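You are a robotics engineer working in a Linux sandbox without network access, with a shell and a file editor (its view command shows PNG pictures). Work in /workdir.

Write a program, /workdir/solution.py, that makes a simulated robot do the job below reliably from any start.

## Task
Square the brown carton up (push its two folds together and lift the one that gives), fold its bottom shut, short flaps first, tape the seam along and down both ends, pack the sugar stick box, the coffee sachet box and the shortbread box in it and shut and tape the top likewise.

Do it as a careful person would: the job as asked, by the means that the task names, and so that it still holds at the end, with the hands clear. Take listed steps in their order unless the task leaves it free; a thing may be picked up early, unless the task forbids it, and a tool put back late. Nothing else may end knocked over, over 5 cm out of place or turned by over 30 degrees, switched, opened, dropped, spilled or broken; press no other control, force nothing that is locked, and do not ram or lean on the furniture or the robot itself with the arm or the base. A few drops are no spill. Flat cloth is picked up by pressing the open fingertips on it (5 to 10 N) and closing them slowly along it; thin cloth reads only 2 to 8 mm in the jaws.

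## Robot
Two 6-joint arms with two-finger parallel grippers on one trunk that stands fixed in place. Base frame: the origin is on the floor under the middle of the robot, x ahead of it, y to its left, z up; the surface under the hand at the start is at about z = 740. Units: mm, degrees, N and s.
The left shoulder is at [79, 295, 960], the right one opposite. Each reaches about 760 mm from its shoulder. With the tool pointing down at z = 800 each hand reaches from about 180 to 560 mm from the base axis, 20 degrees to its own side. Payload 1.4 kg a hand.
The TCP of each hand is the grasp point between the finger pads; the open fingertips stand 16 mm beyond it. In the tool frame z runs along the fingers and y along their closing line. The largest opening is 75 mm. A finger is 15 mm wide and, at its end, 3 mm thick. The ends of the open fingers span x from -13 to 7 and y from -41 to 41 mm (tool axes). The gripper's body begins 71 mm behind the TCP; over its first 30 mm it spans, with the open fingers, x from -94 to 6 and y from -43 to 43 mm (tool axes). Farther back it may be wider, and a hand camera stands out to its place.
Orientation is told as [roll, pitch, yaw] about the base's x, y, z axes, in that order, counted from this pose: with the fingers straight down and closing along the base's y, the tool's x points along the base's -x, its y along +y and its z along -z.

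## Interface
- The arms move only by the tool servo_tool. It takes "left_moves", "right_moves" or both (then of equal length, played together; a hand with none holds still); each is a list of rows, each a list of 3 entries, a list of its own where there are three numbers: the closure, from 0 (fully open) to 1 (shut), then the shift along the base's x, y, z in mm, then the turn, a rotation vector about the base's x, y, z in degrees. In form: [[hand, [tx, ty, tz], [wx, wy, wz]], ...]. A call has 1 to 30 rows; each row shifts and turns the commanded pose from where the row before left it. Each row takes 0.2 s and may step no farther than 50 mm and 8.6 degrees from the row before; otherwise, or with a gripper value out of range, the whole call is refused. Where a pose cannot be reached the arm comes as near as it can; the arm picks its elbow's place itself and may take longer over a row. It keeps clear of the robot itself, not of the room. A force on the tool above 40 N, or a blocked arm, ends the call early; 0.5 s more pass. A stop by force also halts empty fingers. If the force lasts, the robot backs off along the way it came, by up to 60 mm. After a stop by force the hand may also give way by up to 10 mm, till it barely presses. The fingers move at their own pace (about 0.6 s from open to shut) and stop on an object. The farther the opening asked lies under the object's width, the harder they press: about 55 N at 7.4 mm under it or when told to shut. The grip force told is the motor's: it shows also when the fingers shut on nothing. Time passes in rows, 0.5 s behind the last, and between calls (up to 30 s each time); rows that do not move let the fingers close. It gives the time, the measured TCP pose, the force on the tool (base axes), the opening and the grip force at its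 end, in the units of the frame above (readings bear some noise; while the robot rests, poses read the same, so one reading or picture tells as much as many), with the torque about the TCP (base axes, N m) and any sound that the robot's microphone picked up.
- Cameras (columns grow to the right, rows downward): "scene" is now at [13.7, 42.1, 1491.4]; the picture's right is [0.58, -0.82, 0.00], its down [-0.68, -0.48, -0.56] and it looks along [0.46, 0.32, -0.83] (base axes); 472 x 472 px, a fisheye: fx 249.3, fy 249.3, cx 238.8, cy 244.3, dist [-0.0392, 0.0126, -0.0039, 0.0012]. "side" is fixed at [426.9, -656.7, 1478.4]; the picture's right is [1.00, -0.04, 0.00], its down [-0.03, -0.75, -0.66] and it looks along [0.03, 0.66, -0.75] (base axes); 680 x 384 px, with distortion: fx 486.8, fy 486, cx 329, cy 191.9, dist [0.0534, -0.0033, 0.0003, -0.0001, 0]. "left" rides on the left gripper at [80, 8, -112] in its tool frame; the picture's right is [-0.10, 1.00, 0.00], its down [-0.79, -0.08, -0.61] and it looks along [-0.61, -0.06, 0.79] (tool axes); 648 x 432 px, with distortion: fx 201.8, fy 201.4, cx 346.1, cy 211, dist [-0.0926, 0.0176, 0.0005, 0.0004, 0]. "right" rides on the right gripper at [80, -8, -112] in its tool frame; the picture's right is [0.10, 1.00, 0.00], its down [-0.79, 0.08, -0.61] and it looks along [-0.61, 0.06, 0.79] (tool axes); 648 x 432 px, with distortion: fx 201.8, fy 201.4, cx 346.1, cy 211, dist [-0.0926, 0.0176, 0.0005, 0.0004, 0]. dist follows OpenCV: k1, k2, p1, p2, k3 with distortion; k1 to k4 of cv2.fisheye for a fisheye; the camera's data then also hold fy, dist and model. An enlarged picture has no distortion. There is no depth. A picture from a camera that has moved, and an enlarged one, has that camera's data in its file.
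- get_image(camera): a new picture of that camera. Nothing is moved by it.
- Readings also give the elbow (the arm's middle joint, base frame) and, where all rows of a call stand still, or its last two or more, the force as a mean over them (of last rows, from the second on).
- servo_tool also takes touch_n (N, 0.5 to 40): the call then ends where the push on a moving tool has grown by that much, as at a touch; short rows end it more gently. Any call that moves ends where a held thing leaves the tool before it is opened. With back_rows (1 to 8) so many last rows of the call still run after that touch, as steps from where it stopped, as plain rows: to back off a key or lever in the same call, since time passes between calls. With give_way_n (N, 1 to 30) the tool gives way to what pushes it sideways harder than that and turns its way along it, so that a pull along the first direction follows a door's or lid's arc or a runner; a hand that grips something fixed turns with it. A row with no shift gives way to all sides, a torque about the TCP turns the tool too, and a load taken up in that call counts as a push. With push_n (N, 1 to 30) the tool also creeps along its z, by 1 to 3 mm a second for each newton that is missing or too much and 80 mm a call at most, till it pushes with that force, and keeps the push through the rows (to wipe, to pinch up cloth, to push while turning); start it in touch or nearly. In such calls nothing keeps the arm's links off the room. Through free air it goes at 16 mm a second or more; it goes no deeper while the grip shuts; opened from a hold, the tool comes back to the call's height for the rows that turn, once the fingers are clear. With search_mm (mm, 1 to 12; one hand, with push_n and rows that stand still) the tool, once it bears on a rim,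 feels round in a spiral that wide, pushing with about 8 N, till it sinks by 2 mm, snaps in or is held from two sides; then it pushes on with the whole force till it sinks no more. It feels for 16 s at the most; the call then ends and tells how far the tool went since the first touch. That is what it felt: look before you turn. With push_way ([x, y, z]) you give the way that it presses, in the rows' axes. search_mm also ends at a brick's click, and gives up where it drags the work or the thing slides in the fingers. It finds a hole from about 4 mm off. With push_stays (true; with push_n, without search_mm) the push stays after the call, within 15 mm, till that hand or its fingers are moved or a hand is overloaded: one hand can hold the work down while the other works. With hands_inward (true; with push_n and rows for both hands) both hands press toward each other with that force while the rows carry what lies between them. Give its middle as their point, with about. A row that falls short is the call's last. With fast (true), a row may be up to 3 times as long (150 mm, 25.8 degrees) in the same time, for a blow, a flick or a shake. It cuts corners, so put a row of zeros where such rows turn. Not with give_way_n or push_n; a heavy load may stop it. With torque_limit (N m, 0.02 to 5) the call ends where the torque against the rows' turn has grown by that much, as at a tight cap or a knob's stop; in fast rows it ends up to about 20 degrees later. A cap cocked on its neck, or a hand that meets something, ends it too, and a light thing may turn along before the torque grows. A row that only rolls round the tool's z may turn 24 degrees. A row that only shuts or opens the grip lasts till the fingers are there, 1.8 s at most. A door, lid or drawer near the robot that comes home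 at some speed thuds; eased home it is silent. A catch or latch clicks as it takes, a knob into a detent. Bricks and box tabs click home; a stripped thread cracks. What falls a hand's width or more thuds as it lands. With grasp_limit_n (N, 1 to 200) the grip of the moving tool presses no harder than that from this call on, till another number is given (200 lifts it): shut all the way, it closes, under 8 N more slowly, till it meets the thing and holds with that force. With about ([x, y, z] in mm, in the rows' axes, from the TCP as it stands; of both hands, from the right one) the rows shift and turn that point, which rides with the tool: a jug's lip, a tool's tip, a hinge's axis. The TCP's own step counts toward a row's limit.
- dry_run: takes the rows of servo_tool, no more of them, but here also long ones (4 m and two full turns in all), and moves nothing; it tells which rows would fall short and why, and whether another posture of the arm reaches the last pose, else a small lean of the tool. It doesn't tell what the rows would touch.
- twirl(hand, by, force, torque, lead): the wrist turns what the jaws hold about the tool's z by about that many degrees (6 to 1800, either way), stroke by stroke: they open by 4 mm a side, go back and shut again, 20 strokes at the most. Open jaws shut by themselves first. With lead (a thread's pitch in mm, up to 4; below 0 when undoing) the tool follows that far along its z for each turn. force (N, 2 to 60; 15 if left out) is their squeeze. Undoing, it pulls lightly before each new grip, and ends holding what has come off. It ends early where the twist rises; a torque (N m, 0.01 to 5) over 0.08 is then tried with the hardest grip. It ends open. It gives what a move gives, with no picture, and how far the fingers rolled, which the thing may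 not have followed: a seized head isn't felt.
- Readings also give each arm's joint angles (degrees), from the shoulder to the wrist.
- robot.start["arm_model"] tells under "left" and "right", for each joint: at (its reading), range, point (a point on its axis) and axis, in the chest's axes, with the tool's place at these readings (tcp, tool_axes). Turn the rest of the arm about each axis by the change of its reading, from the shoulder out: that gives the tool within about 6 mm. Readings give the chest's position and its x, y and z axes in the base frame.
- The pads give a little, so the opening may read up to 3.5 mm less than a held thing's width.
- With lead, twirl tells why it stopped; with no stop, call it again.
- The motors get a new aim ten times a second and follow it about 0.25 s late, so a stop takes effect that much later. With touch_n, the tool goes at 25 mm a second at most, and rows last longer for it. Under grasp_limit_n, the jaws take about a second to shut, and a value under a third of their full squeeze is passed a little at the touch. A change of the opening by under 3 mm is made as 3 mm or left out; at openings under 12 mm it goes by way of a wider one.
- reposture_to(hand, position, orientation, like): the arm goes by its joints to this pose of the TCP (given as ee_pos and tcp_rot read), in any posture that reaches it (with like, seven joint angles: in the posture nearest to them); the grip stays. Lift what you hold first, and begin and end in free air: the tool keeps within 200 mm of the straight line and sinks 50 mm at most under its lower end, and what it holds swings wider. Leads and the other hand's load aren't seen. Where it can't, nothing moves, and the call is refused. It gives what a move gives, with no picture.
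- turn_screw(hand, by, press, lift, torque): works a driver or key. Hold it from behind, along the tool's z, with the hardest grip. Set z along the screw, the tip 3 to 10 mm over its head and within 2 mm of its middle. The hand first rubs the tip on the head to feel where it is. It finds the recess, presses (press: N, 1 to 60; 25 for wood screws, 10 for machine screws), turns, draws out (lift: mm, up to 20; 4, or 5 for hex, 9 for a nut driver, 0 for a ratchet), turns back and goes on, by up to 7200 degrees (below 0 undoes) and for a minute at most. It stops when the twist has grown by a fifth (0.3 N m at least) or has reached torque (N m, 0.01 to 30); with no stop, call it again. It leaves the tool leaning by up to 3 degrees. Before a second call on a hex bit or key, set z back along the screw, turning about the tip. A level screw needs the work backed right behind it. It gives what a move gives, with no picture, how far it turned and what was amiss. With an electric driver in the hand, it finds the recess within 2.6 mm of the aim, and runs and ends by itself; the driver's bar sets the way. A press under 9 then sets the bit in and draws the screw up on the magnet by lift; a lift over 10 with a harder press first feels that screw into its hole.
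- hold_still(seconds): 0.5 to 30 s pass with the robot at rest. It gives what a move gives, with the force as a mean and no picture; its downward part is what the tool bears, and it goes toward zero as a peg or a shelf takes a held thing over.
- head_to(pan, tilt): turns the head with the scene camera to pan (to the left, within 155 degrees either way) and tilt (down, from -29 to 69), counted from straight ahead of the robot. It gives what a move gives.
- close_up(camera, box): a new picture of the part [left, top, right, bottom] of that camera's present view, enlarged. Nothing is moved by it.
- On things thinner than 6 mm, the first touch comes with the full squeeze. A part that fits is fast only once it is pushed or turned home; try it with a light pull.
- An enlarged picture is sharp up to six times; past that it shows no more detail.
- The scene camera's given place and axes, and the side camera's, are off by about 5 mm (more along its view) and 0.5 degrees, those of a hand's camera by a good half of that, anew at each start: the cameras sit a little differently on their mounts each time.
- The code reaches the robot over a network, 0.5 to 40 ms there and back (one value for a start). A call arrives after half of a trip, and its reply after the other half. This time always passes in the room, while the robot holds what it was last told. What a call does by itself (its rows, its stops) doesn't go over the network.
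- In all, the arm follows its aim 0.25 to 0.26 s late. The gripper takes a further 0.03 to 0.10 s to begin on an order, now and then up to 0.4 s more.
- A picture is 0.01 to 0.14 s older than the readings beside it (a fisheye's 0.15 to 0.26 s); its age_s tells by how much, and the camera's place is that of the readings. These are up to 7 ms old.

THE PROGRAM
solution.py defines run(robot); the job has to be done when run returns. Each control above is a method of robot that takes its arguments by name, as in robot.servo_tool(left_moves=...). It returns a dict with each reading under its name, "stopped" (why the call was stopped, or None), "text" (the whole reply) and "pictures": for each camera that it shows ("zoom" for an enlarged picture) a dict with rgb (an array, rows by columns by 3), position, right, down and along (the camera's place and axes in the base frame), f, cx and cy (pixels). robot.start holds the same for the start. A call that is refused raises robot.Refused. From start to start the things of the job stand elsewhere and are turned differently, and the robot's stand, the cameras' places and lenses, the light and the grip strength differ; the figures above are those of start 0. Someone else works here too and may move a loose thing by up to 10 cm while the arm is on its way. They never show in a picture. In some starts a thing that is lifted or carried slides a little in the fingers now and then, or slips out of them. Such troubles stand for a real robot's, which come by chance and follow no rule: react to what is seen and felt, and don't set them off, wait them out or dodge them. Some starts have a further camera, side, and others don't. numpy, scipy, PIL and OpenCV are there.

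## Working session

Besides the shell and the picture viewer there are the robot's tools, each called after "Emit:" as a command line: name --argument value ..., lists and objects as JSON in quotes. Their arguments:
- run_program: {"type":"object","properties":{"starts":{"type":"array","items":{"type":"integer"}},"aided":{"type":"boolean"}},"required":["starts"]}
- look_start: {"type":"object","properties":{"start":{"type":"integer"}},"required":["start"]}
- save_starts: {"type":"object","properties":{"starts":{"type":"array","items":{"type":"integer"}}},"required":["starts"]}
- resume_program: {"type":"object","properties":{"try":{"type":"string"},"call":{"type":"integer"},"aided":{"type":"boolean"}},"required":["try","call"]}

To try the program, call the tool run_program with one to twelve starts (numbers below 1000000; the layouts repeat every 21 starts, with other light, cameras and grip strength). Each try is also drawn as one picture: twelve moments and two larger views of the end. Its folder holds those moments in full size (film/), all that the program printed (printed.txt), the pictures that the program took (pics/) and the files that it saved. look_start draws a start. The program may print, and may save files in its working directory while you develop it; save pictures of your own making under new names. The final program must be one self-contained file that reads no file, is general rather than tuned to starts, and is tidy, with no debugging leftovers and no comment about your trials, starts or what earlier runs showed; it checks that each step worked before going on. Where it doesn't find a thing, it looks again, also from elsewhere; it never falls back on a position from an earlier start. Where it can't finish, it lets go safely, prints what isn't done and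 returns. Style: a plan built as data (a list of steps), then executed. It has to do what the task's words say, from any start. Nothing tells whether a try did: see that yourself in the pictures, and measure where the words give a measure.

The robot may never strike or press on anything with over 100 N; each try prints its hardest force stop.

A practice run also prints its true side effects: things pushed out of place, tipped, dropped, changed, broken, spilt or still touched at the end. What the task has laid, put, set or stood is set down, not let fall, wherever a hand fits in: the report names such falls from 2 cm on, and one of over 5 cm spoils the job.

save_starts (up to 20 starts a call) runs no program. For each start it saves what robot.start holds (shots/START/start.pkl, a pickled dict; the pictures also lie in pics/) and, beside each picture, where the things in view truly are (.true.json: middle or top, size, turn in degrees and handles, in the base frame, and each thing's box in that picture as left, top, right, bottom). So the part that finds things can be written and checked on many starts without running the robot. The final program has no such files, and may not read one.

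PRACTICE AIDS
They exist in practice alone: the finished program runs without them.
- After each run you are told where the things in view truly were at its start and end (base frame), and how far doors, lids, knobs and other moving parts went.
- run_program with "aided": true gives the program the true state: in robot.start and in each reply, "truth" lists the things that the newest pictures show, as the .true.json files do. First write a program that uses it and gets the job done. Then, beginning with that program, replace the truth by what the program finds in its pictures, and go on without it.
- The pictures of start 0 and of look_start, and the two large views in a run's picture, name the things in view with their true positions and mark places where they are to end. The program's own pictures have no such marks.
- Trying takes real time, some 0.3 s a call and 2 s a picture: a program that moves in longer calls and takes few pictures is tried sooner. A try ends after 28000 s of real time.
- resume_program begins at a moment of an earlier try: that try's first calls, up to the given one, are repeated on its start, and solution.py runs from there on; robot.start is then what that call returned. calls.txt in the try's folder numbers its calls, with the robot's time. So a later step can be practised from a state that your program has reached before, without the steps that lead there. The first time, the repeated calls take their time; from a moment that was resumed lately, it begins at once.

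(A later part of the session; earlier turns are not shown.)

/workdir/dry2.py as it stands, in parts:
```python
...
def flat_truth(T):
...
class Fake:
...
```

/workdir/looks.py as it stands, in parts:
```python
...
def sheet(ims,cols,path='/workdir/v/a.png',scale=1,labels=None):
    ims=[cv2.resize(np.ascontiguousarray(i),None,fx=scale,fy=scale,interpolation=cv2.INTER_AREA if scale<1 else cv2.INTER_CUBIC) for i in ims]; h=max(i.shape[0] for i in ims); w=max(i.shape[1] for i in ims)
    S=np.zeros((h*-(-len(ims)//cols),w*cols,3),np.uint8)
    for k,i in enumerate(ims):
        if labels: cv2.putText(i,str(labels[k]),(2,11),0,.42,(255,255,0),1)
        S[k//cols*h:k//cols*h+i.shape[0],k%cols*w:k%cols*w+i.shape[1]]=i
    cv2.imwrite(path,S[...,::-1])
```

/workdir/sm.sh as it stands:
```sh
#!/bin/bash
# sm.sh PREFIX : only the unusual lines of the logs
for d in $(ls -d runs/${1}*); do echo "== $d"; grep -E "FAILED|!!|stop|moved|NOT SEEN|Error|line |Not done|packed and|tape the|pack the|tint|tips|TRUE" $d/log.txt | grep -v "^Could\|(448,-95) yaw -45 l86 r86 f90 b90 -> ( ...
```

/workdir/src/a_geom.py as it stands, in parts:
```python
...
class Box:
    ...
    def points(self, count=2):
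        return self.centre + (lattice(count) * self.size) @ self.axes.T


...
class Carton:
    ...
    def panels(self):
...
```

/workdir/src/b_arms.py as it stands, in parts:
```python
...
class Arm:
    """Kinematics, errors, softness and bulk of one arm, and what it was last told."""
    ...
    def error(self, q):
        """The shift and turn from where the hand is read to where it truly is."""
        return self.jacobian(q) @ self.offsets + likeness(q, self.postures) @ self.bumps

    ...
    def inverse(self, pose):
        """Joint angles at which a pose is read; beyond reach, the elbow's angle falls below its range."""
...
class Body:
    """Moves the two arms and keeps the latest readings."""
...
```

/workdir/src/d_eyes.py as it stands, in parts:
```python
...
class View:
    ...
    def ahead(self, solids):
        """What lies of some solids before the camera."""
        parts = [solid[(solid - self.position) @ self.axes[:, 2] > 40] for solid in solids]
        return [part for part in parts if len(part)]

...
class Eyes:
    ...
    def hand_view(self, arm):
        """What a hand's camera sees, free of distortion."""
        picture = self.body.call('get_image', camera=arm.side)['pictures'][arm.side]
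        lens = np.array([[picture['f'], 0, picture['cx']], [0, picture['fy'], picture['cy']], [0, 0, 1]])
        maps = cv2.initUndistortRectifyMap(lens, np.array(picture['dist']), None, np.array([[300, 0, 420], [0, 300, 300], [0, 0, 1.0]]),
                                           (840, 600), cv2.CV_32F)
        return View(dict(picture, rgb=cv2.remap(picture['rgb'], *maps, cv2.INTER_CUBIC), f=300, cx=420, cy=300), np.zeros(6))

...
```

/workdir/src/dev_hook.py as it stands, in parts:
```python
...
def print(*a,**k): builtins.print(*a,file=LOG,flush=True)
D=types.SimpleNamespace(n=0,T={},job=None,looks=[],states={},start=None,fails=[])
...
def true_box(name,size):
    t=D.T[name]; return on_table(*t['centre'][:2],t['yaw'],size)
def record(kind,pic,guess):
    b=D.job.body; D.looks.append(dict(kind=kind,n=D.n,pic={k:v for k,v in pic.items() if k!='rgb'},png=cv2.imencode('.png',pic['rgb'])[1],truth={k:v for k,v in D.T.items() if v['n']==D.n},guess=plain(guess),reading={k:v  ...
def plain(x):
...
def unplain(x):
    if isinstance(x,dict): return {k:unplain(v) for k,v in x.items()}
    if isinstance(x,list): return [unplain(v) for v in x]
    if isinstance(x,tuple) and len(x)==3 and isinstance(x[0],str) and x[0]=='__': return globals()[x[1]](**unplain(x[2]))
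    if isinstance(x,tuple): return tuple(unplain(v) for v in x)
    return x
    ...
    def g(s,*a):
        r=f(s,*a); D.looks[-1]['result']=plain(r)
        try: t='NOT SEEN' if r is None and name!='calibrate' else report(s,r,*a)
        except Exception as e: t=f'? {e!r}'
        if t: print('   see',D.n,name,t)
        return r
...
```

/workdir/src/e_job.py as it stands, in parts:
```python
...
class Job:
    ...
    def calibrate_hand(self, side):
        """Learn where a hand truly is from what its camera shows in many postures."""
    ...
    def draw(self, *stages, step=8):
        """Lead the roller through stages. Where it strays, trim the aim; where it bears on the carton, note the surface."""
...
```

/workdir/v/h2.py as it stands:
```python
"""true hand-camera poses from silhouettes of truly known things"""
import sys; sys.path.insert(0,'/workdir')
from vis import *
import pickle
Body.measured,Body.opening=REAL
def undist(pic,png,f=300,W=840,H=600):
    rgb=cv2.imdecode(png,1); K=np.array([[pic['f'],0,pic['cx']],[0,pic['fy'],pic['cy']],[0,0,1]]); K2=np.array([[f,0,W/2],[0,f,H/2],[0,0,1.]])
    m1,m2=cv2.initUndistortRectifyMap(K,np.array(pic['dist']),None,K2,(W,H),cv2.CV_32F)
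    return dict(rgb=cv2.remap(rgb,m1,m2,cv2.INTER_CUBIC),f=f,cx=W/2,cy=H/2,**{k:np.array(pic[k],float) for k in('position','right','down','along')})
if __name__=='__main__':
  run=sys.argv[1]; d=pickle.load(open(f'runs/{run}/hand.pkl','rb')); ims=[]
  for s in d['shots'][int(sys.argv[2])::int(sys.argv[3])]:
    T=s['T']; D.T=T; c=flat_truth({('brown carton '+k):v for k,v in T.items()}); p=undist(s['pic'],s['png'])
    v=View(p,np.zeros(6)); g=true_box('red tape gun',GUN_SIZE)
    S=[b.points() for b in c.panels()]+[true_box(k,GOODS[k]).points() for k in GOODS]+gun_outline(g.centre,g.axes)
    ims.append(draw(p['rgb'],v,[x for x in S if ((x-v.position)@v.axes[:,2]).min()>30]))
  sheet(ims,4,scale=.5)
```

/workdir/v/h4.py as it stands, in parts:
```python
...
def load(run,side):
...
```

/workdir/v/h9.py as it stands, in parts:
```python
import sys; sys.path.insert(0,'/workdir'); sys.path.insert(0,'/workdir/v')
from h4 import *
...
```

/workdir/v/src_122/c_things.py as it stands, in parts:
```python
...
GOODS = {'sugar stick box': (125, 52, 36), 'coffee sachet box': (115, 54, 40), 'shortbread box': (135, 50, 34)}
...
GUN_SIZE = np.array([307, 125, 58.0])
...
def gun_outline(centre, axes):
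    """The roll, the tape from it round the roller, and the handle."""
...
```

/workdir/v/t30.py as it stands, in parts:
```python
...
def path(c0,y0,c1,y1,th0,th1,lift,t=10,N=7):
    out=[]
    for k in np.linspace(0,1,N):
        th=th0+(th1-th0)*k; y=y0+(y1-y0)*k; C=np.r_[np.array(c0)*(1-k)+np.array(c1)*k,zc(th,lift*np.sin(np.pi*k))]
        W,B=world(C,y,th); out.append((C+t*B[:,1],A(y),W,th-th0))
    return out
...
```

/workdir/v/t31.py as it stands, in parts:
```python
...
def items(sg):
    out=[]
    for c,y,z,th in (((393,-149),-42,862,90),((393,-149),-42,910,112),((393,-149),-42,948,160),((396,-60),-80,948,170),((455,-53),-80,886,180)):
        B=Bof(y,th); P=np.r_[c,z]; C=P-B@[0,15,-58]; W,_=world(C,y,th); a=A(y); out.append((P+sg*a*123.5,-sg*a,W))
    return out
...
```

Emit:
run_program --starts '[10,11,12,4,13,14]' --aided true

```text
start 10: the program ran to its end; ended at 1137 s after 540 calls; force stops 0; side effects: none; picture: runs/127_start10/film.png
truly, at the start (base frame, mm): brown carton middle [451.0, -59.0, 742.0], turned -104.0 degrees; sugar stick box middle [338.0, 262.0, 758.0], turned 109.0 degrees; brown carton inside top [408.0, -48.0, 828.0], turned -104.0 degrees; coffee sachet box middle [448.0, 211.0, 760.0], turned -69.0 degrees; shortbread box middle [539.0, 277.0, 757.0], turned -91.0 degrees; brown carton front bottom flap middle [360.0, -36.0, 742.0], turned to 0.0 degrees (shut 90.0, open 0.0); brown carton back bottom flap middle [319.0, -201.0, 752.0], turned to 0.0 degrees (shut 90.0, open 0.0); brown carton left bottom flap middle [372.0, -3.0, 749.0], turned to 0.0 degrees (shut 90.0, open 0.0); brown carton back wall middle [410.0, -223.0, 752.0], turned to 178.0 degrees (shut 90.0, open 0.0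); brown carton left wall middle [460.0, -24.0, 749.0], turned to 2.0 degrees (shut 90.0, open 0.0); brown carton front top flap middle [542.0, -81.0, 742.0], turned to 0.0 degrees (shut 90.0, open 0.0); brown carton left top flap middle [547.0, -46.0, 749.0], turned to 0.0 degrees (shut 90.0, open 0.0); brown carton back top flap middle [501.0, -246.0, 752.0], turned to 0.0 degrees (shut 90.0, open 0.0)
truly, at the end (base frame, mm): brown carton middle [490.0, -13.0, 792.0], turned -37.0 degrees; sugar stick box middle [506.0, -85.0, 765.0], turned 144.0 degrees; brown carton inside top [439.0, -83.0, 748.0], turned -37.0 degrees; coffee sachet box middle [463.0, -147.0, 767.0], turned -36.0 degrees; shortbread box middle [462.0, -142.0, 804.0], turned -36.0 degrees; red tape gun middle [458.0, -499.0, 769.0], turned -12.0 degrees; brown carton back wall middle [390.0, -155.0, 792.0], turned to 91.4 degrees (shut 90.0, open 0.0); brown carton back top flap middle [416.0, -120.0, 843.0], turned to 90.1 degrees (shut 90.0, open 0.0)
truly, parts that move: brown carton front bottom flap turns from 90 (shut) to 0 (open) degrees: 0 at the start, -0.4 to 90.3 on the way, 90 at the end; brown carton back bottom flap turns from 90 (shut) to 0 (open) degrees: 0 at the start, -3.4 to 90.3 on the way, 90 at the end; brown carton left bottom flap turns from 90 (shut) to 0 (open) degrees: 0 at the start, 0 to 141.5 on the way, 89.7 at the end; brown carton back wall turns from 90 (shut) to 0 (open) degrees: 178 at the start, 45 to 178 on the way, 91.4 at the end; brown carton left wall turns from 90 (shut) to 0 (open) degrees: 2 at the start, 2 to 135 on the way, 88.6 at the end; brown carton front top flap turns from 90 (shut) to 0 (open) degrees: 0 at the start, -3.1 to 90.3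 on the way, 90.2 at the end; brown carton left top flap turns from 90 (shut) to 0 (open) degrees: 0 at the start, 0 to 139.6 on the way, 90 at the end; brown carton back top flap turns from 90 (shut) to 0 (open) degrees: 0 at the start, -1.3 to 90.3 on the way, 90.1 at the end
0 troubles | The carton is packed and taped. | stops 0

start 11: the program ran to its end; ended at 945 s after 467 calls; force stops 1, the hardest at 40 N; side effects: none; picture: runs/127_start11/film.png
truly, at the start (base frame, mm): brown carton middle [366.0, -137.0, 742.0], turned -88.0 degrees; sugar stick box middle [342.0, 131.0, 758.0], turned -89.0 degrees; brown carton inside top [321.0, -139.0, 828.0], turned -88.0 degrees; coffee sachet box middle [489.0, 90.0, 760.0], turned -80.0 degrees; shortbread box middle [533.0, 239.0, 757.0], turned -163.0 degrees; brown carton left wall middle [364.0, -102.0, 749.0], turned to 2.0 degrees (shut 90.0, open 0.0); brown carton front bottom flap middle [272.0, -141.0, 742.0], turned to 0.0 degrees (shut 90.0, open 0.0); brown carton left bottom flap middle [274.0, -106.0, 749.0], turned to 0.0 degrees (shut 90.0, open 0.0); brown carton front top flap middle [459.0, -133.0, 742.0], turned to 0.0 degrees (shut 90.0, open 0.0); brown carton left top flap middle [454.0, -98.0, 749.0], turned to 0.0 degrees (shut 90.0, open 0.0); brown carton back wall middle [373.0, -306.0, 752.0], turned to 178.0 degrees (shut 90.0, open 0.0); brown carton back bottom flap middle [279.0, -310.0, 752.0], turned to 0.0 degrees (shut 90.0, open 0.0); brown carton back top flap middle [467.0, -303.0, 752.0], turned to 0.0 degrees (shut 90.0, open 0.0); red tape gun middle [540.0, -490.0, 769.0], turned 9.0 degrees
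truly, at the end (base frame, mm): brown carton middle [515.0, -23.0, 792.0], turned -49.0 degrees; sugar stick box middle [339.0, 191.0, 758.0], turned 45.0 degrees; brown carton inside top [450.0, -80.0, 748.0], turned -49.0 degrees; coffee sachet box middle [540.0, 98.0, 760.0], turned -45.0 degrees; shortbread box middle [533.0, 239.0, 757.0], turned -163.0 degrees; red tape gun middle [454.0, -428.0, 769.0], turned 55.0 degrees; brown carton back top flap middle [389.0, -142.0, 886.0], turned to 0.2 degrees (shut 90.0, open 0.0); brown carton back wall middle [389.0, -142.0, 792.0], turned to 92.2 degrees (shut 90.0, open 0.0)
truly, parts that move: brown carton left wall turns from 90 (shut) to 0 (open) degrees: 2 at the start, 2 to 135 on the way, 87.8 at the end; brown carton front bottom flap turns from 90 (shut) to 0 (open) degrees: 0 at the start, 0 to 90.3 on the way, 90 at the end; brown carton left bottom flap turns from 90 (shut) to 0 (open) degrees: 0 at the start, 0 to 143.8 on the way, 89.8 at the end; brown carton front top flap turns from 90 (shut) to 0 (open) degrees: 0 at the start, -2.4 to 5.6 on the way, -0.3 at the end; brown carton left top flap turns from 90 (shut) to 0 (open) degrees: 0 at the start, 0 to 3 on the way, 1.1 at the end; brown carton back wall turns from 90 (shut) to 0 (open) degrees: 178 at the start, 45 to 178 on the way, 92.2 at the end; brown carton back bottom flap turns from 90 (shut) to 0 (open) degrees: 0 at the start, -3.4 to 90.3 on the way, 90 at the end; brown carton back top flap turns from 90 (shut) to 0 (open) degrees: 0 at the start, -0.4 to 1.5 on the way, 0.2 at the end
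6 troubles | Not done: pack the sugar stick box, pack the coffe | stops 4

start 12: the program ran to its end; ended at 1636 s after 794 calls; force stops 0; side effects: order shortbread on the floor; picture: runs/127_start12/film.png
truly, at the start (base frame, mm): sugar stick box middle [373.0, 221.0, 758.0], turned -7.0 degrees; brown carton inside top [450.0, -15.0, 828.0], turned -90.0 degrees; coffee sachet box middle [495.0, 245.0, 760.0], turned -90.0 degrees; shortbread box middle [629.0, 278.0, 757.0], turned 153.0 degrees; brown carton back bottom flap middle [401.0, -185.0, 752.0], turned to 0.0 degrees (shut 90.0, open 0.0); brown carton front bottom flap middle [401.0, -15.0, 742.0], turned to 0.0 degrees (shut 90.0, open 0.0); brown carton left bottom flap middle [405.0, 20.0, 749.0], turned to 0.0 degrees (shut 90.0, open 0.0); brown carton right bottom flap middle [405.0, -220.0, 745.0], turned to -0.0 degrees (shut 90.0, open 0.0); brown carton back wall middle [495.0, -185.0, 752.0], turned to 178.0 degrees (shut 90.0, open 0.0); brown carton left wall middle [495.0, 20.0, 749.0], turned to 2.0 degrees (shut 90.0, open 0.0); brown carton right wall middle [495.0, -220.0, 745.0], turned to 2.0 degrees (shut 90.0, open 0.0); brown carton back top flap middle [589.0, -185.0, 752.0], turned to 0.0 degrees (shut 90.0, open 0.0); brown carton front top flap middle [589.0, -15.0, 742.0], turned to 0.0 degrees (shut 90.0, open 0.0); brown carton left top flap middle [585.0, 20.0, 749.0], turned to 0.0 degrees (shut 90.0, open 0.0); brown carton right top flap middle [585.0, -220.0, 745.0], turned to -0.0 degrees (shut 90.0, open 0.0)
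truly, at the end (base frame, mm): brown carton middle [490.0, -7.0, 792.0], turned -42.0 degrees; sugar stick box middle [497.0, -76.0, 765.0], turned -42.0 degrees; brown carton inside top [433.0, -71.0, 748.0], turned -42.0 degrees; coffee sachet box middle [453.0, -140.0, 767.0], turned -41.0 degrees; shortbread box middle [439.0, 901.0, 25.0], turned -150.0 degrees; red tape gun middle [459.0, -425.0, 769.0], turned 55.0 degrees; brown carton back top flap middle [377.0, -138.0, 886.0], turned to 0.0 degrees (shut 90.0, open 0.0); brown carton back wall middle [377.0, -138.0, 792.0], turned to 90.9 degrees (shut 90.0, open 0.0)
truly, parts that move: brown carton back bottom flap turns from 90 (shut) to 0 (open) degrees: 0 at the start, -2.9 to 90.3 on the way, 90 at the end; brown carton front bottom flap turns from 90 (shut) to 0 (open) degrees: 0 at the start, -0.6 to 90.3 on the way, 90.1 at the end; brown carton left bottom flap turns from 90 (shut) to 0 (open) degrees: 0 at the start, 0 to 140.9 on the way, 89.8 at the end; brown carton right bottom flap turns from 90 (shut) to 0 (open) degrees: -0 at the start, -1.6 to 98.1 on the way, 89.8 at the end; brown carton back wall turns from 90 (shut) to 0 (open) degrees: 178 at the start, 45 to 178 on the way, 90.9 at the end; brown carton left wall turns from 90 (shut) to 0 (open) degrees: 2 at the start, 2 to 135 on the way, 89.1 at the end; brown carton right wall turns from 90 (shut) to 0 (open) degrees: 2 at the start, 2 to 135 on the way, 89.1 at the end; brown carton back top flap turns from 90 (shut) to 0 (open) degrees: 0 at the start, -1.1 to 1.5 on the way, 0 at the end
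5 troubles | Not done: pack the shortbread box, lay the tape gu | stops 1

start 4: the program ran to its end; ended at 1271 s after 605 calls; force stops 0; side effects: none; picture: runs/127_start4/film.png
truly, at the start (base frame, mm): brown carton middle [493.0, -203.0, 742.0], turned -102.0 degrees; sugar stick box middle [353.0, 84.0, 758.0], turned -157.0 degrees; brown carton inside top [449.0, -193.0, 828.0], turned -102.0 degrees; coffee sachet box middle [551.0, 236.0, 760.0], turned 145.0 degrees; shortbread box middle [474.0, 52.0, 757.0], turned -87.0 degrees; brown carton left bottom flap middle [412.0, -149.0, 749.0], turned to 0.0 degrees (shut 90.0, open 0.0); brown carton front bottom flap middle [401.0, -183.0, 742.0], turned to 0.0 degrees (shut 90.0, open 0.0); brown carton back bottom flap middle [365.0, -349.0, 752.0], turned to 0.0 degrees (shut 90.0, open 0.0); brown carton left wall middle [500.0, -168.0, 749.0], turned to 2.0 degrees (shut 90.0, open 0.0); brown carton right bottom flap middle [361.0, -384.0, 745.0], turned to -0.0 degrees (shut 90.0, open 0.0); brown carton back wall middle [457.0, -369.0, 752.0], turned to 178.0 degrees (shut 90.0, open 0.0); brown carton right wall middle [449.0, -403.0, 745.0], turned to 2.0 degrees (shut 90.0, open 0.0); brown carton left top flap middle [588.0, -188.0, 749.0], turned to 0.0 degrees (shut 90.0, open 0.0); brown carton front top flap middle [585.0, -223.0, 742.0], turned to 0.0 degrees (shut 90.0, open 0.0); brown carton back top flap middle [549.0, -389.0, 752.0], turned to 0.0 degrees (shut 90.0, open 0.0)
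truly, at the end (base frame, mm): brown carton middle [489.0, -14.0, 792.0], turned -36.0 degrees; sugar stick box middle [506.0, -87.0, 765.0], turned 144.0 degrees; brown carton inside top [438.0, -84.0, 748.0], turned -36.0 degrees; coffee sachet box middle [460.0, -148.0, 767.0], turned 144.0 degrees; shortbread box middle [462.0, -146.0, 804.0], turned -35.0 degrees; red tape gun middle [550.0, -649.0, 769.0], turned 9.0 degrees; brown carton back wall middle [392.0, -158.0, 792.0], turned to 92.2 degrees (shut 90.0, open 0.0)
truly, parts that move: brown carton left bottom flap turns from 90 (shut) to 0 (open) degrees: 0 at the start, 0 to 143.3 on the way, 89.7 at the end; brown carton front bottom flap turns from 90 (shut) to 0 (open) degrees: 0 at the start, -0.8 to 90.3 on the way, 90 at the end; brown carton back bottom flap turns from 90 (shut) to 0 (open) degrees: 0 at the start, -2.8 to 90.3 on the way, 90 at the end; brown carton left wall turns from 90 (shut) to 0 (open) degrees: 2 at the start, 2 to 135 on the way, 87.8 at the end; brown carton right bottom flap turns from 90 (shut) to 0 (open) degrees: -0 at the start, -0.6 to 99.3 on the way, 89.7 at the end; brown carton back wall turns from 90 (shut) to 0 (open) degrees: 178 at the start, 45 to 178 on the way, 92.2 at the end; brown carton right wall turns from 90 (shut) to 0 (open) degrees: 2 at the start, 2 to 135 on the way, 87.8 at the end; brown carton left top flap turns from 90 (shut) to 0 (open) degrees: 0 at the start, -1.2 to 153.5 on the way, 93.5 at the end
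1 troubles | The carton is packed and taped. | stops 1

start 13: the program ran to its end; ended at 1262 s after 601 calls; force stops 0; side effects: none; picture: runs/127_start13/film.png
truly, at the start (base frame, mm): brown carton middle [395.0, -65.0, 742.0], turned -90.0 degrees; sugar stick box middle [281.0, 173.0, 758.0], turned -131.0 degrees; brown carton inside top [350.0, -65.0, 828.0], turned -90.0 degrees; coffee sachet box middle [392.0, 293.0, 760.0], turned -173.0 degrees; shortbread box middle [590.0, 183.0, 757.0], turned -11.0 degrees; brown carton front bottom flap middle [301.0, -65.0, 742.0], turned to 0.0 degrees (shut 90.0, open 0.0); brown carton left bottom flap middle [305.0, -30.0, 749.0], turned to 0.0 degrees (shut 90.0, open 0.0); brown carton back bottom flap middle [301.0, -235.0, 752.0], turned to 0.0 degrees (shut 90.0, open 0.0); brown carton left wall middle [395.0, -30.0, 749.0], turned to 2.0 degrees (shut 90.0, open 0.0); brown carton back wall middle [395.0, -235.0, 752.0], turned to 178.0 degrees (shut 90.0, open 0.0); brown carton right bottom flap middle [305.0, -270.0, 745.0], turned to -0.0 degrees (shut 90.0, open 0.0); brown carton right wall middle [395.0, -270.0, 745.0], turned to 2.0 degrees (shut 90.0, open 0.0); brown carton front top flap middle [489.0, -65.0, 742.0], turned to 0.0 degrees (shut 90.0, open 0.0); brown carton left top flap middle [485.0, -30.0, 749.0], turned to 0.0 degrees (shut 90.0, open 0.0); brown carton back top flap middle [489.0, -235.0, 752.0], turned to 0.0 degrees (shut 90.0, open 0.0); brown carton right top flap middle [485.0, -270.0, 745.0], turned to -0.0 degrees (shut 90.0, open 0.0)
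truly, at the end (base frame, mm): brown carton middle [494.0, -21.0, 792.0], turned -38.0 degrees; sugar stick box middle [507.0, -95.0, 765.0], turned 142.0 degrees; brown carton inside top [441.0, -89.0, 748.0], turned -38.0 degrees; coffee sachet box middle [460.0, -154.0, 767.0], turned 142.0 degrees; shortbread box middle [461.0, -152.0, 804.0], turned -37.0 degrees; red tape gun middle [448.0, -507.0, 769.0], turned 10.0 degrees; brown carton back wall middle [390.0, -160.0, 792.0], turned to 91.3 degrees (shut 90.0, open 0.0); brown carton back top flap middle [417.0, -126.0, 843.0], turned to 90.1 degrees (shut 90.0, open 0.0)
truly, parts that move: brown carton front bottom flap turns from 90 (shut) to 0 (open) degrees: 0 at the start, -0.6 to 90.3 on the way, 90 at the end; brown carton left bottom flap turns from 90 (shut) to 0 (open) degrees: 0 at the start, 0 to 139.5 on the way, 89.7 at the end; brown carton back bottom flap turns from 90 (shut) to 0 (open) degrees: 0 at the start, -3 to 90.3 on the way, 90 at the end; brown carton left wall turns from 90 (shut) to 0 (open) degrees: 2 at the start, 2 to 135 on the way, 88.7 at the end; brown carton back wall turns from 90 (shut) to 0 (open) degrees: 178 at the start, 45 to 178 on the way, 91.3 at the end; brown carton right bottom flap turns from 90 (shut) to 0 (open) degrees: -0 at the start, -0.5 to 96 on the way, 89.7 at the end; brown carton right wall turns from 90 (shut) to 0 (open) degrees: 2 at the start, 2 to 135 on the way, 88.7 at the end; brown carton front top flap turns from 90 (shut) to 0 (open) degrees: 0 at the start, -3.7 to 90.3 on the way, 90.2 at the end
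3 troubles | The carton is packed and taped. | stops 14

start 14: the program ran to its end; ended at 370 s after 217 calls; force stops 1, the hardest at 40 N; side effects: none; picture: runs/127_start14/film.png
truly, at the start (base frame, mm): brown carton middle [502.0, -170.0, 742.0], turned -94.0 degrees; sugar stick box middle [718.0, -134.0, 758.0], turned -38.0 degrees; brown carton inside top [458.0, -166.0, 828.0], turned -94.0 degrees; coffee sachet box middle [550.0, 93.0, 760.0], turned -94.0 degrees; shortbread box middle [672.0, 132.0, 757.0], turned 129.0 degrees; brown carton front bottom flap middle [408.0, -162.0, 742.0], turned to 0.0 degrees (shut 90.0, open 0.0); brown carton left bottom flap middle [415.0, -128.0, 749.0], turned to 0.0 degrees (shut 90.0, open 0.0); brown carton back bottom flap middle [395.0, -332.0, 752.0], turned to 0.0 degrees (shut 90.0, open 0.0); brown carton right bottom flap middle [397.0, -367.0, 745.0], turned to -0.0 degrees (shut 90.0, open 0.0); brown carton left wall middle [505.0, -135.0, 749.0], turned to 2.0 degrees (shut 90.0, open 0.0); brown carton back wall middle [489.0, -339.0, 752.0], turned to 178.0 degrees (shut 90.0, open 0.0); brown carton right wall middle [486.0, -374.0, 745.0], turned to 2.0 degrees (shut 90.0, open 0.0); brown carton left top flap middle [594.0, -142.0, 749.0], turned to 0.0 degrees (shut 90.0, open 0.0); brown carton front top flap middle [596.0, -177.0, 742.0], turned to 0.0 degrees (shut 90.0, open 0.0); brown carton back top flap middle [582.0, -346.0, 752.0], turned to 0.0 degrees (shut 90.0, open 0.0); brown carton right top flap middle [576.0, -381.0, 745.0], turned to -0.0 degrees (shut 90.0, open 0.0)
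truly, at the end (base frame, mm): brown carton middle [500.0, -170.0, 742.0], turned -94.0 degrees; sugar stick box middle [671.0, -238.0, 758.0], turned -81.0 degrees; brown carton inside top [456.0, -167.0, 828.0], turned -94.0 degrees; coffee sachet box middle [410.0, 198.0, 760.0], turned -90.0 degrees; shortbread box middle [600.0, 156.0, 757.0], turned 180.0 degrees; brown carton right bottom flap middle [396.0, -368.0, 745.0], turned to -0.0 degrees (shut 90.0, open 0.0); brown carton back bottom flap middle [394.0, -333.0, 752.0], turned to 0.0 degrees (shut 90.0, open 0.0); brown carton right wall middle [486.0, -375.0, 745.0], turned to 2.0 degrees (shut 90.0, open 0.0); brown carton back wall middle [488.0, -339.0, 752.0], turned to 178.0 degrees (shut 90.0, open 0.0); brown carton right top flap middle [575.0, -381.0, 745.0], turned to -0.0 degrees (shut 90.0, open 0.0); brown carton back top flap middle [582.0, -346.0, 752.0], turned to 0.0 degrees (shut 90.0, open 0.0); red tape gun middle [624.0, -615.0, 769.0], turned 37.0 degrees
truly, parts that move: brown carton front bottom flap turns from 90 (shut) to 0 (open) degrees: 0 at the start, 0 to 0 on the way, 0 at the end; brown carton left bottom flap turns from 90 (shut) to 0 (open) degrees: 0 at the start, 0 to 0 on the way, 0 at the end; brown carton back bottom flap turns from 90 (shut) to 0 (open) degrees: 0 at the start, 0 to 0 on the way, 0 at the end; brown carton right bottom flap turns from 90 (shut) to 0 (open) degrees: -0 at the start, -0 to -0 on the way, -0 at the end; brown carton left wall turns from 90 (shut) to 0 (open) degrees: 2 at the start, 2 to 2 on the way, 2 at the end; brown carton back wall turns from 90 (shut) to 0 (open) degrees: 178 at the start, 178 to 178 on the way, 178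 at the end; brown carton right wall turns from 90 (shut) to 0 (open) degrees: 2 at the start, 2 to 2 on the way, 2 at the end; brown carton left top flap turns from 90 (shut) to 0 (open) degrees: 0 at the start, 0 to 0 on the way, 0 at the end
5 troubles | Not done: set the goods ready, slide the carton in | stops 1
```

```bash
cd /workdir; sed -i 's/|tint|tips|TRUE"/|tint|tips|TRUE|  hand "/' sm.sh; ./sm.sh 127 | grep -v "tape the\|tips\|tintmin"
```

```text
== runs/127_start10
 hand left 12 0.9 [-0.3 0.1 0.6 0.1 0.1 -1.4] [8 3 3 6 9 6 5 5 5 6 5 5]
 hand right 12 0.83 [0.7 0.6 -0.3 3.3 1.9 -4.4] [17 6 7 16 18 6 6 9 9 12 15 17]
 see 136 carton (423,-76) yaw -83 tip 90 al 103 TRUE (420,-63) yaw -83 tip 90 al 94 
 see 341 carton (434,-73) yaw -41 TRUE (440,-74) yaw -42 
18 #342 t=719 pack the sugar stick box: (440,-74) yaw -42 [53.8 37.3 -27.8] yaw 1 tilt 0 
 see 343 carton (434,-73) yaw -41 TRUE (440,-74) yaw -42 
19 #364 t=764 pack the coffee sachet box: (439,-76) yaw -41 [56 -37.9 -25.8] yaw 0 tilt 0 
20 #385 t=806 pack the shortbread box: (439,-76) yaw -41 [52.7 -34.2 11.2] yaw 0 tilt 0 
The carton is packed and taped.
== runs/127_start11
 stop 18 stopped in row 1 (left hand): the force on the tool passed its limit at 40 N (the readings are from after the 
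 hand left 12 0.8 [-1.1 3.2 -1.2 5.6 1.8 -2.3] [48 18 19 34 51 32 30 30 34 29 27 33]
 hand right 12 0.92 [0.5 0.1 0.3 -0.3 0.5 -0.5] [6 7 6 6 2 6 7 7 7 8 9 8]
 stop 322 stopped in row 13 (left hand): the arm was blocked; the commanded pose is now the measured one
 stop 325 stopped in row 3 (left hand): the arm was blocked; the commanded pose is now the measured one
 stop 326 stopped in row 18 (left hand): the arm was blocked; the commanded pose is now the measured one
 !! 326 ['together:1183', 'lay_down:1576'] stopped in row 18 (left hand): the arm was blocked; the comm
FAILED tip the carton over: stopped in row 18 (left hand): the arm was blocked; the commanded pose is now the measured one | 326 (462,-81) yaw -41 tip -90 l90 r90 f90 b90
 see 336 carton moved (439,-89) yaw -38 l86 r86 f90 b90 -> (461,-81) yaw -43 tip 90 
 see 348 carton (437,-53) yaw -43 TRUE (428,-54) yaw -41 roll -7 dz 15 
 see 349 carton (436,-52) yaw -43 TRUE (428,-54) yaw -41 roll -7 dz 15 
 see 374 goods sug moved [18.1 32.6]
FAILED pack the sugar stick box: the left hand has not got the sugar stick box | 382 (452,-82) yaw -49 
FAILED pack the sugar stick box: the left hand has not got the sugar stick box | 401 (452,-82) yaw -49 
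FAILED pack the sugar stick box: the left hand has not got the sugar stick box | 420 (452,-82) yaw -49 
FAILED pack the sugar stick box: the left hand has not got the sugar stick box | 439 (452,-82) yaw -49 
FAILED pack the sugar stick box: the left hand has not got the sugar stick box | 458 (452,-82) yaw -49 
Not done: pack the sugar stick box, pack the coffee sachet box, pack the shortbread box, lay the tape gun ready, fold the left top flap, fold the right top flap, fold the
== runs/127_start12
 hand left 12 0.77 [-0.3 -1.4 1.6 -2.5 -2.3 2.7] [7 5 10 12 16 8 8 8 11 8 8 12]
 hand right 12 0.86 [-0.7 0.3 -0.3 3.1 -2.2 -4.5] [14 4 5 10 19 4 4 4 7 10 6 8]
 see 137 carton (442,-80) yaw -80 tip 90 al 101 TRUE (437,-70) yaw -80 tip 90 al 94 
18 #343 t=735 pack the sugar stick box: (432,-70) yaw -42 [50.1 39.3 -27.8] yaw 0 tilt 0 
19 #377 t=801 pack the coffee sachet box: (434,-72) yaw -42 [59.5 -37.3 -25.8] yaw 1 tilt 0 
 stop 388 a pose was out of reach
FAILED pack the shortbread box: the left hand is held back | 391 (434,-72) yaw -42 
FAILED pack the shortbread box: the goods are not ready | 501 (434,-72) yaw -42 
FAILED pack the shortbread box: the goods are not ready | 609 (434,-72) yaw -42 
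FAILED pack the shortbread box: the goods are not ready | 717 (434,-72) yaw -42 
 see 738 goods sho moved [-34.2 47.8]
 see 746 goods sho moved [-27.9 49.2]
 see 754 goods sho moved [-30.7 49.7]
 see 762 goods sho moved [-33.4 50.2]
 see 770 goods NOT SEEN
 see 773 goods NOT SEEN
 see 776 goods NOT SEEN
 see 781 goods NOT SEEN
FAILED pack the shortbread box: the shortbread box is not to be seen | 783 (434,-72) yaw -42 
Not done: pack the shortbread box, lay the tape gun ready, fold the left top flap, fold the right top flap, fold the long top flaps, hold the top shut, take the tape gun 
== runs/127_start13
 hand left 12 0.92 [-0.8 0.3 1 1 -0.8 -1.7] [18 13 12 19 23 19 17 14 15 12 15 16]
 hand right 12 0.88 [1 0.3 0.4 1.5 1.8 -3.2] [21 5 3 12 11 9 9 10 11 16 16 17]
 see 137 carton (396,-89) yaw -80 tip 90 al 105 TRUE (398,-74) yaw -81 tip 90 al 94 
 see 303 carton (436,-97) yaw -35 l86 r86 f90 b90 TRUE (444,-97) yaw -35 l90 r90 f90 b90
 stop 314 a pose was out of reach
 stop 315 a pose was out of reach
 !! 315 ['approach:1152', 'hook_flap:1597'] a pose was out of reach
FAILED stand the carton top up: a pose was out of reach | 315 (462,-85) yaw -37 tip 90 
 !! 320 ['let_go:1172', 'run1:2093'] the left hand cannot reach [220 -168 956]
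 stop 321 a pose was out of reach
 stop 330 a pose was out of reach
 stop 331 a pose was out of reach
 !! 331 ['approach:1152', 'hook_flap:1597'] a pose was out of reach
FAILED stand the carton top up: a pose was out of reach | 331 (464,-82) yaw -39 tip 90 
 stop 336 a pose was out of reach
 stop 337 a pose was out of reach
 !! 337 ['let_go:1172', 'run1:2093'] a pose was out of reach
 stop 338 a pose was out of reach
 stop 339 a pose was out of reach
 !! 339 ['let_go:1172', 'run1:2093'] a pose was out of reach
 stop 346 a pose was out of reach
 stop 347 a pose was out of reach
 !! 347 ['approach:1152', 'hook_flap:1597'] a pose was out of reach
FAILED stand the carton top up: a pose was out of reach | 347 (466,-80) yaw -39 tip 90 
 stop 353 a pose was out of reach
 stop 354 a pose was out of reach
 !! 354 ['let_go:1172', 'run1:2093'] a pose was out of reach
 stop 355 a pose was out of reach
 see 360 carton moved (459,-79) yaw -38 tip 90 -> (389,-98) yaw -48 l90 r90 f90 b90
 see 361 carton moved (389,-98) yaw -48 l90 r90 f90 b90 -> (426,-72) yaw -48 tip 90 
 see 364 carton (425,-70) yaw -48 tip 90 TRUE (432,-74) yaw -48 tip 90 
 see 375 carton (464,-79) yaw -43 tip 90 TRUE (470,-78) yaw -43 tip 90 
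 see 382 carton (432,-80) yaw -41 TRUE (440,-82) yaw -42 
 see 383 carton (431,-80) yaw -41 TRUE (440,-82) yaw -42 
 see 392 carton (431,-80) yaw -41 TRUE (440,-82) yaw -42 
 see 402 carton (431,-80) yaw -41 TRUE (440,-82) yaw -42 
18 #403 t=848 pack the sugar stick box: (440,-82) yaw -42 [54.5 35.2 -27.8] yaw 0 tilt 0 
 see 404 carton (431,-80) yaw -41 TRUE (440,-82) yaw -42 
 see 413 carton (431,-80) yaw -41 TRUE (440,-82) yaw -42 
 see 424 carton (427,-84) yaw -41 TRUE (436,-86) yaw -42 
19 #425 t=889 pack the coffee sachet box: (436,-86) yaw -42 [53.7 -39.1 -25.8] yaw -1 tilt 0 
 see 426 carton (427,-84) yaw -41 TRUE (436,-86) yaw -42 
 see 446 carton (427,-85) yaw -41 TRUE (436,-86) yaw -41 
20 #447 t=932 pack the shortbread box: (436,-86) yaw -41 [53.2 -37.8 11.2] yaw 1 tilt 0 
 see 449 carton (427,-85) yaw -41 TRUE (436,-86) yaw -41 
 see 452 carton (427,-85) yaw -41 TRUE (436,-86) yaw -41 
 see 503 carton (436,-80) yaw -42 l86 r86 f37 TRUE (443,-82) yaw -43 l87 r88 f36
 see 505 carton (435,-81) yaw -42 l86 r86 f37 TRUE (443,-82) yaw -43 l87 r88 f36
 see 522 carton (431,-86) yaw -38 l86 r86 f90 b37 TRUE (442,-90) yaw -38 l90 r90 f90 b37
 see 547 carton (433,-87) yaw -37 l86 r86 f90 b90 TRUE (442,-90) yaw -38 l90 r90 f90 b90
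 see 568 carton (434,-89) yaw -38 l86 r86 f90 b90 TRUE (442,-90) yaw -38 l90 r90 f90 b90
 see 589 carton (433,-90) yaw -38 l86 r86 f90 b90 TRUE (442,-90) yaw -38 l90 r90 f90 b90
The carton is packed and taped.
== runs/127_start14
 hand left 12 0.89 [0.8 -1.7 1.3 -3.9 -0.6 -0.3] [12 9 9 15 23 15 15 16 18 15 13 17]
 hand right 12 0.92 [-0.2 0.3 0.4 1.1 0.3 3.2] [5 5 4 11 8 11 9 7 4 8 9 11]
 see 121 goods sho moved [-26 16.3]
 stop 155 stopped in row 10 (right hand): the force on the tool passed its limit at 40 N (the readings are from after th
 see 167 goods sug moved [-39 -85.6]
FAILED set the goods ready: the sugar stick box is out of reach | 168 (494,-254) yaw -94 tip 90 al 2 
FAILED set the goods ready: the sugar stick box is out of reach | 178 (494,-254) yaw -94 tip 90 al 2 
FAILED set the goods ready: the sugar stick box is out of reach | 188 (494,-254) yaw -94 tip 90 al 2 
FAILED set the goods ready: the sugar stick box is out of reach | 198 (494,-254) yaw -94 tip 90 al 2 
FAILED set the goods ready: the sugar stick box is out of reach | 208 (494,-254) yaw -94 tip 90 al 2 
Not done: set the goods ready, slide the carton into place, square the carton up, stand the carton bottom up, lay the tape gun ready, fold the left bottom flap, fold the 
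== runs/127_start4
 hand left 12 0.91 [-0.3 1.4 -0.5 1.3 0.4 -2.5] [16 8 10 16 20 14 11 9 10 7 10 12]
 hand right 12 0.93 [0.1 -0.8 0.8 -1.2 -0.6 0 ] [5 4 4 6 6 4 4 5 2 3 7 7]
 see 165 carton (447,-131) yaw -83 tip 90 al 100 TRUE (446,-122) yaw -83 tip 90 al 94 
 stop 323 stopped in row 26 (right hand): the held thing left the tool; the commanded pose is now the measured one
 !! 323 ['rest_gun:1837', 'f:2080'] the held thing has left the fingers
FAILED lay the tape gun beside the bottom: the held thing has left the fingers | 323 (442,-88) yaw -35 l90 r90 f90 b90
 see 377 goods sug moved [30.4 43.7]
18 #396 t=833 pack the sugar stick box: (449,-96) yaw -43 [53.7 36.3 -27.8] yaw 0 tilt 0 
19 #418 t=876 pack the coffee sachet box: (446,-98) yaw -43 [52.8 -38.3 -25.8] yaw -0 tilt 0 
20 #440 t=919 pack the shortbread box: (446,-99) yaw -43 [53.6 -36.2 11.2] yaw 2 tilt 0 
The carton is packed and taped.
```

```bash
cd /workdir; cat tk.sh; ./tk.sh 127_start11 12 24 all | cut -c1-220; echo; ./tk.sh 127_start11 316 327 all | cut -c1-200; echo;  ./tk.sh 127_start11 370 384 all | cut -c1-230
```

```text
#!/bin/bash
# tk.sh RUN a b [all]: track lines
awk -F'|' -v a=$2 -v b=$3 -v all=$4 '{split($1,w," "); if(w[1]>=a&&w[1]<=b){ if(all=="") print $1"|"$2"|"$4; else print $1"|"$3"|"$4}}' runs/$1/track.txt | sed 's/servo //;s/travel<travel/tr/;s/close look<look<//;s/  */ /g' | cut -c1-200
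12 carton | red[540,-490,769]9 sug[342,131,758]-89 cof[489,90,760]-80 sho[533,239,757]-163 | l[260,520,979]75 r[260,-520,979]75
13 goods | red[540,-490,769]9 sug[342,131,758]-89 cof[489,90,760]-80 sho[533,239,757]-163 | l[260,520,979]75 r[260,-520,979]75
14 gun | red[540,-490,769]9 sug[342,131,758]-89 cof[489,90,760]-80 sho[533,239,757]-163 | l[260,520,979]75 r[260,-520,979]75
15 tr<calibrate_hand | red[540,-490,769]9 sug[342,131,758]-89 cof[489,90,760]-80 sho[533,239,757]-163 | l[427,-107,880]75 r[260,-520,979]75
16 hold_ wait<calibrate_hand | red[540,-490,769]9 sug[342,131,758]-89 cof[489,90,760]-80 sho[533,239,757]-163 | l[426,-106,876]75 r[260,-520,979]75
17 get_i hand_view<hv<calibrate_hand | red[540,-490,769]9 sug[342,131,758]-89 cof[489,90,760]-80 sho[533,239,757]-163 | l[426,-106,876]75 r[260,-520,979]75
18 tr<calibrate_hand | red[540,-490,769]9 sug[342,131,758]-89 cof[489,90,760]-80 sho[533,239,757]-163 | l[424,-104,859]75 r[260,-520,979]75
19 tr<calibrate_hand | red[540,-490,769]9 sug[342,131,758]-89 cof[489,90,760]-80 sho[533,239,757]-163 | l[501,137,856]75 r[260,-520,979]75
20 hold_ wait<calibrate_hand | red[540,-490,769]9 sug[342,131,758]-89 cof[489,90,760]-80 sho[533,239,757]-163 | l[501,136,856]75 r[260,-520,979]75
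21 get_i hand_view<hv<calibrate_hand | red[540,-490,769]9 sug[342,131,758]-89 cof[489,90,760]-80 sho[533,239,757]-163 | l[501,136,856]75 r[260,-520,979]75
22 tr<calibrate_hand | red[540,-490,769]9 sug[342,131,758]-89 cof[489,90,760]-80 sho[533,239,757]-163 | l[437,86,885]75 r[260,-520,979]75
23 hold_ wait<calibrate_hand | red[540,-490,769]9 sug[342,131,758]-89 cof[489,90,760]-80 sho[533,239,757]-163 | l[437,86,886]75 r[260,-520,979]75
24 get_i hand_view<hv<calibrate_hand | red[540,-490,769]9 sug[342,131,758]-89 cof[489,90,760]-80 sho[533,239,757]-163 | l[437,86,886]75 r[260,-520,979]75

316 carton | red[454,-428,769]55 sug[342,131,758]-89 cof[540,98,760]-45 sho[533,239,757]-163 | l[260,521,984]75 r[256,-518,979]75
317 carton | red[454,-428,769]55 sug[342,131,758]-89 cof[540,98,760]-45 sho[533,239,757]-163 | l[260,521,984]75 r[256,-518,979]75
318 tr<approach | red[454,-428,769]55 sug[342,131,758]-89 cof[540,98,760]-45 sho[533,239,757]-163 | l[293,23,894]0 r[256,-519,979]75
319 tr<approach | red[454,-428,769]55 sug[342,131,758]-89 cof[540,98,760]-45 sho[533,239,757]-163 | l[270,-15,879]0 r[256,-519,979]75
320 tr<approach | red[454,-428,769]55 sug[342,131,758]-89 cof[540,98,760]-45 sho[533,239,757]-163 | l[270,-15,879]0 r[536,-244,869]0
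321 carton | red[454,-428,769]55 sug[342,131,758]-89 cof[540,98,760]-45 sho[533,239,757]-163 | l[270,-15,879]0 r[536,-244,869]0
322 together<lay_down | red[454,-428,769]55 sug[342,131,758]-89 cof[540,98,760]-45 sho[533,239,757]-163 | l[301,-38,879]0 r[505,-216,864]0
323 together<lay_down | red[454,-428,769]55 sug[342,131,758]-89 cof[540,98,760]-45 sho[533,239,757]-163 | l[315,-44,883]0 r[506,-212,869]0
324 together<lay_down | red[454,-428,769]55? sug[342,131,758]-89 cof[540,98,760]-45 sho[533,239,757]-163 | l[362,8,903]0 r[532,-186,903]0
325 together<lay_down | red[454,-428,769]55? sug[342,131,758]-89 cof[540,98,760]-45 sho[533,239,757]-163 | l[359,19,878]0 r[545,-185,891]0
326 together<lay_down | red[454,-428,769]55? sug[342,131,758]-89 cof[540,98,760]-45 sho[533,239,757]-163 | l[359,19,877]0 r[545,-183,889]0
327 get_i post_mortem | red[454,-428,769]55? sug[342,131,758]-89 cof[540,98,760]-45 sho[533,239,757]-163 | l[359,19,877]0 r[545,-183,889]0

370 drag_nearer<tidy_goods<pack | red[454,-428,769]55 sug[351,116,758]43 cof[540,98,760]-45 sho[533,239,757]-163 | l[423,122,832]30 r[252,-513,980]75
371 drag_nearer<tidy_goods<pack | red[454,-428,769]55 sug[369,148,758]48 cof[540,98,760]-45 sho[533,239,757]-163 | l[400,209,794]30 r[252,-513,980]75
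372 drag_nearer<tidy_goods<pack | red[454,-428,769]55 sug[369,148,758]48 cof[540,98,760]-45 sho[533,239,757]-163 | l[414,200,852]30 r[252,-513,980]75
373 tr<park | red[454,-428,769]55 sug[369,148,758]48 cof[540,98,760]-45 sho[533,239,757]-163 | l[269,515,986]75 r[252,-513,980]75
374 goods | red[454,-428,769]55 sug[369,148,758]48 cof[540,98,760]-45 sho[533,239,757]-163 | l[269,515,986]75 r[252,-513,980]75
375 goods | red[454,-428,769]55 sug[369,148,758]48 cof[540,98,760]-45 sho[533,239,757]-163 | l[269,515,986]75 r[252,-513,980]75
376 tr<approach | red[454,-428,769]55 sug[369,148,758]48 cof[540,98,760]-45 sho[533,239,757]-163 | l[373,138,850]75 r[252,-513,980]75
377 goods | red[454,-428,769]55 sug[369,148,758]48 cof[540,98,760]-45 sho[533,239,757]-163 | l[373,138,850]75 r[252,-513,980]75
378 take_box<put_in<pack | red[454,-428,769]55 sug[369,148,758]48 cof[540,98,760]-45 sho[533,239,757]-163 | l[374,139,785]75 r[252,-513,980]75
379 take_box<put_in<pack | red[454,-428,769]55 sug[369,148,758]48 cof[540,98,760]-45 sho[533,239,757]-163 | l[366,144,781]75 r[252,-513,980]75
380 take_box<put_in<pack | red[454,-428,769]55 sug[369,148,758]48 cof[540,98,760]-45 sho[533,239,757]-163 | l[380,131,785]75 r[252,-513,980]75
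381 take_box<put_in<pack | red[454,-428,769]55 sug[369,149,758]47 cof[540,98,760]-45 sho[533,239,757]-163 | l[381,133,787]0 r[252,-513,980]75
382 take_box<put_in<pack | red[454,-428,769]55 sug[366,153,758]47 cof[540,98,760]-45 sho[533,239,757]-163 | l[377,134,847]75 r[252,-513,980]75
383 get_i post_mortem | red[454,-428,769]55 sug[366,153,758]47 cof[540,98,760]-45 sho[533,239,757]-163 | l[377,134,847]75 r[252,-513,980]75
384 close post_mortem | red[454,-428,769]55 sug[366,153,758]47 cof[540,98,760]-45 sho[533,239,757]-163 | l[377,134,847]75 r[252,-513,980]75
```

```bash
cd /workdir; cat > v/c1.py <<'EOF'
"""replay a hand calibration: c1.py RUN side"""
import sys; sys.path.insert(0,'/workdir'); sys.path.insert(0,'/workdir/v')
from h2 import *
import os
def replay(run,side,true=False,keep=None):
    d=unplain(pickle.load(open(f'runs/{run}/cal_{side}.pkl','rb'))); A=Arm(side); V=[]; c,G,g=d['things']
    if true: D.T=d['T']; c=flat_truth({('brown carton '+k):v for k,v in D.T.items()}); G={k:true_box(k,GOODS[k]) for k in GOODS}; g=true_box('red tape gun',GUN_SIZE)
    if keep is not None: d['pics']=[d['pics'][i] for i in keep]; d['hands']=[d['hands'][i] for i in keep]
    for s in d['pics']:
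        b=Body(Fake()); b.call=lambda *a,**k:{'pictures':{side:dict({k:np.array(v) if isinstance(v,list) else v for k,v in s['pic'].items()},rgb=cv2.imdecode(s['png'],1))}}
        V.append(RealEyes(b).hand_view(A))
    q=RealEyes.calibrate_hand(A,V,d['hands'],c,G,g); S=[b.points(5) for b in c.panels()]+[b.points() for b in G.values()]+gun_outline(g.centre,g.axes)
    return A,V,d,S,q
if __name__=='__main__':
    A,V,d,S,q=replay(*sys.argv[1:3],'TRUE' in os.environ); print(q,A.offsets)
    for h in d['hands']: print(A.inverse(h).round(),h.p.round(),A.error(A.inverse(h)))
    sheet([draw(undist(s['pic'],s['png'])['rgb'],v,v.ahead(S),(255,255,255)) for s,v in zip(d['pics'],V)],4,scale=.46)
EOF
python3 v/c1.py 127_start11 left
```

```text
0.8011995534304298 [-1.1  3.2 -1.2  5.6  1.8 -2.3]
[45. 63. 32. 67. 90. 40.] [ 426. -106.  876.] [ -4.9  37.8 -29.3   8.5   4.1  -0.5]
[ 20.  39.  80.  42.  85. -15.] [501. 136. 856.] [ -2.   11.5 -14.    4.9   5.8  -0.9]
[15. 29. 99. 27. 50.  5.] [437.  86. 886.] [  3.4   4.1 -18.1   4.    5.   -0.3]
[ 35.  24. 104.  17.  70.  69.] [389. -44. 910.] [ 11.5  13.8 -29.1   6.6   3.8  -0. ]
[ 60.  13. 130. -28. 110.  90.] [ 323. -124.  951.] [ 25.   12.9 -42.    8.8   1.6   1. ]
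[ 55.  19. 105.  37. 110.  40.] [308.  -6. 890.] [ 12.7  24.5 -15.8   8.5   2.3  -0.8]
[ 40.  18. 114.  12. 105.  10.] [409.  54. 871.] [ 10.6  17.9 -21.8   7.4   4.2  -0.5]
[ 45.  23. 105.  17. 105. -45.] [438.  28. 896.] [ 12.1  17.2 -20.8   7.7   3.6  -0.5]
[ 40.   3. 144. -21. 109.  -5.] [387. 103. 881.] [ 13.2  14.8 -28.1   7.5   4.5   0.3]
[ 65.  -8. 159. -20. 130. -65.] [301. 108. 908.] [ 17.3  15.5 -18.    9.4   1.3   0.7]
[ 35. -11. 134.  17. 105.  14.] [348. 139. 925.] [  7.3  14.4 -21.1   6.9   5.   -0.2]
[ 30.  -3. 144. -12.  90.  24.] [368. 100. 885.] [ 10.   12.  -29.6   6.4   5.1   0.2]
```

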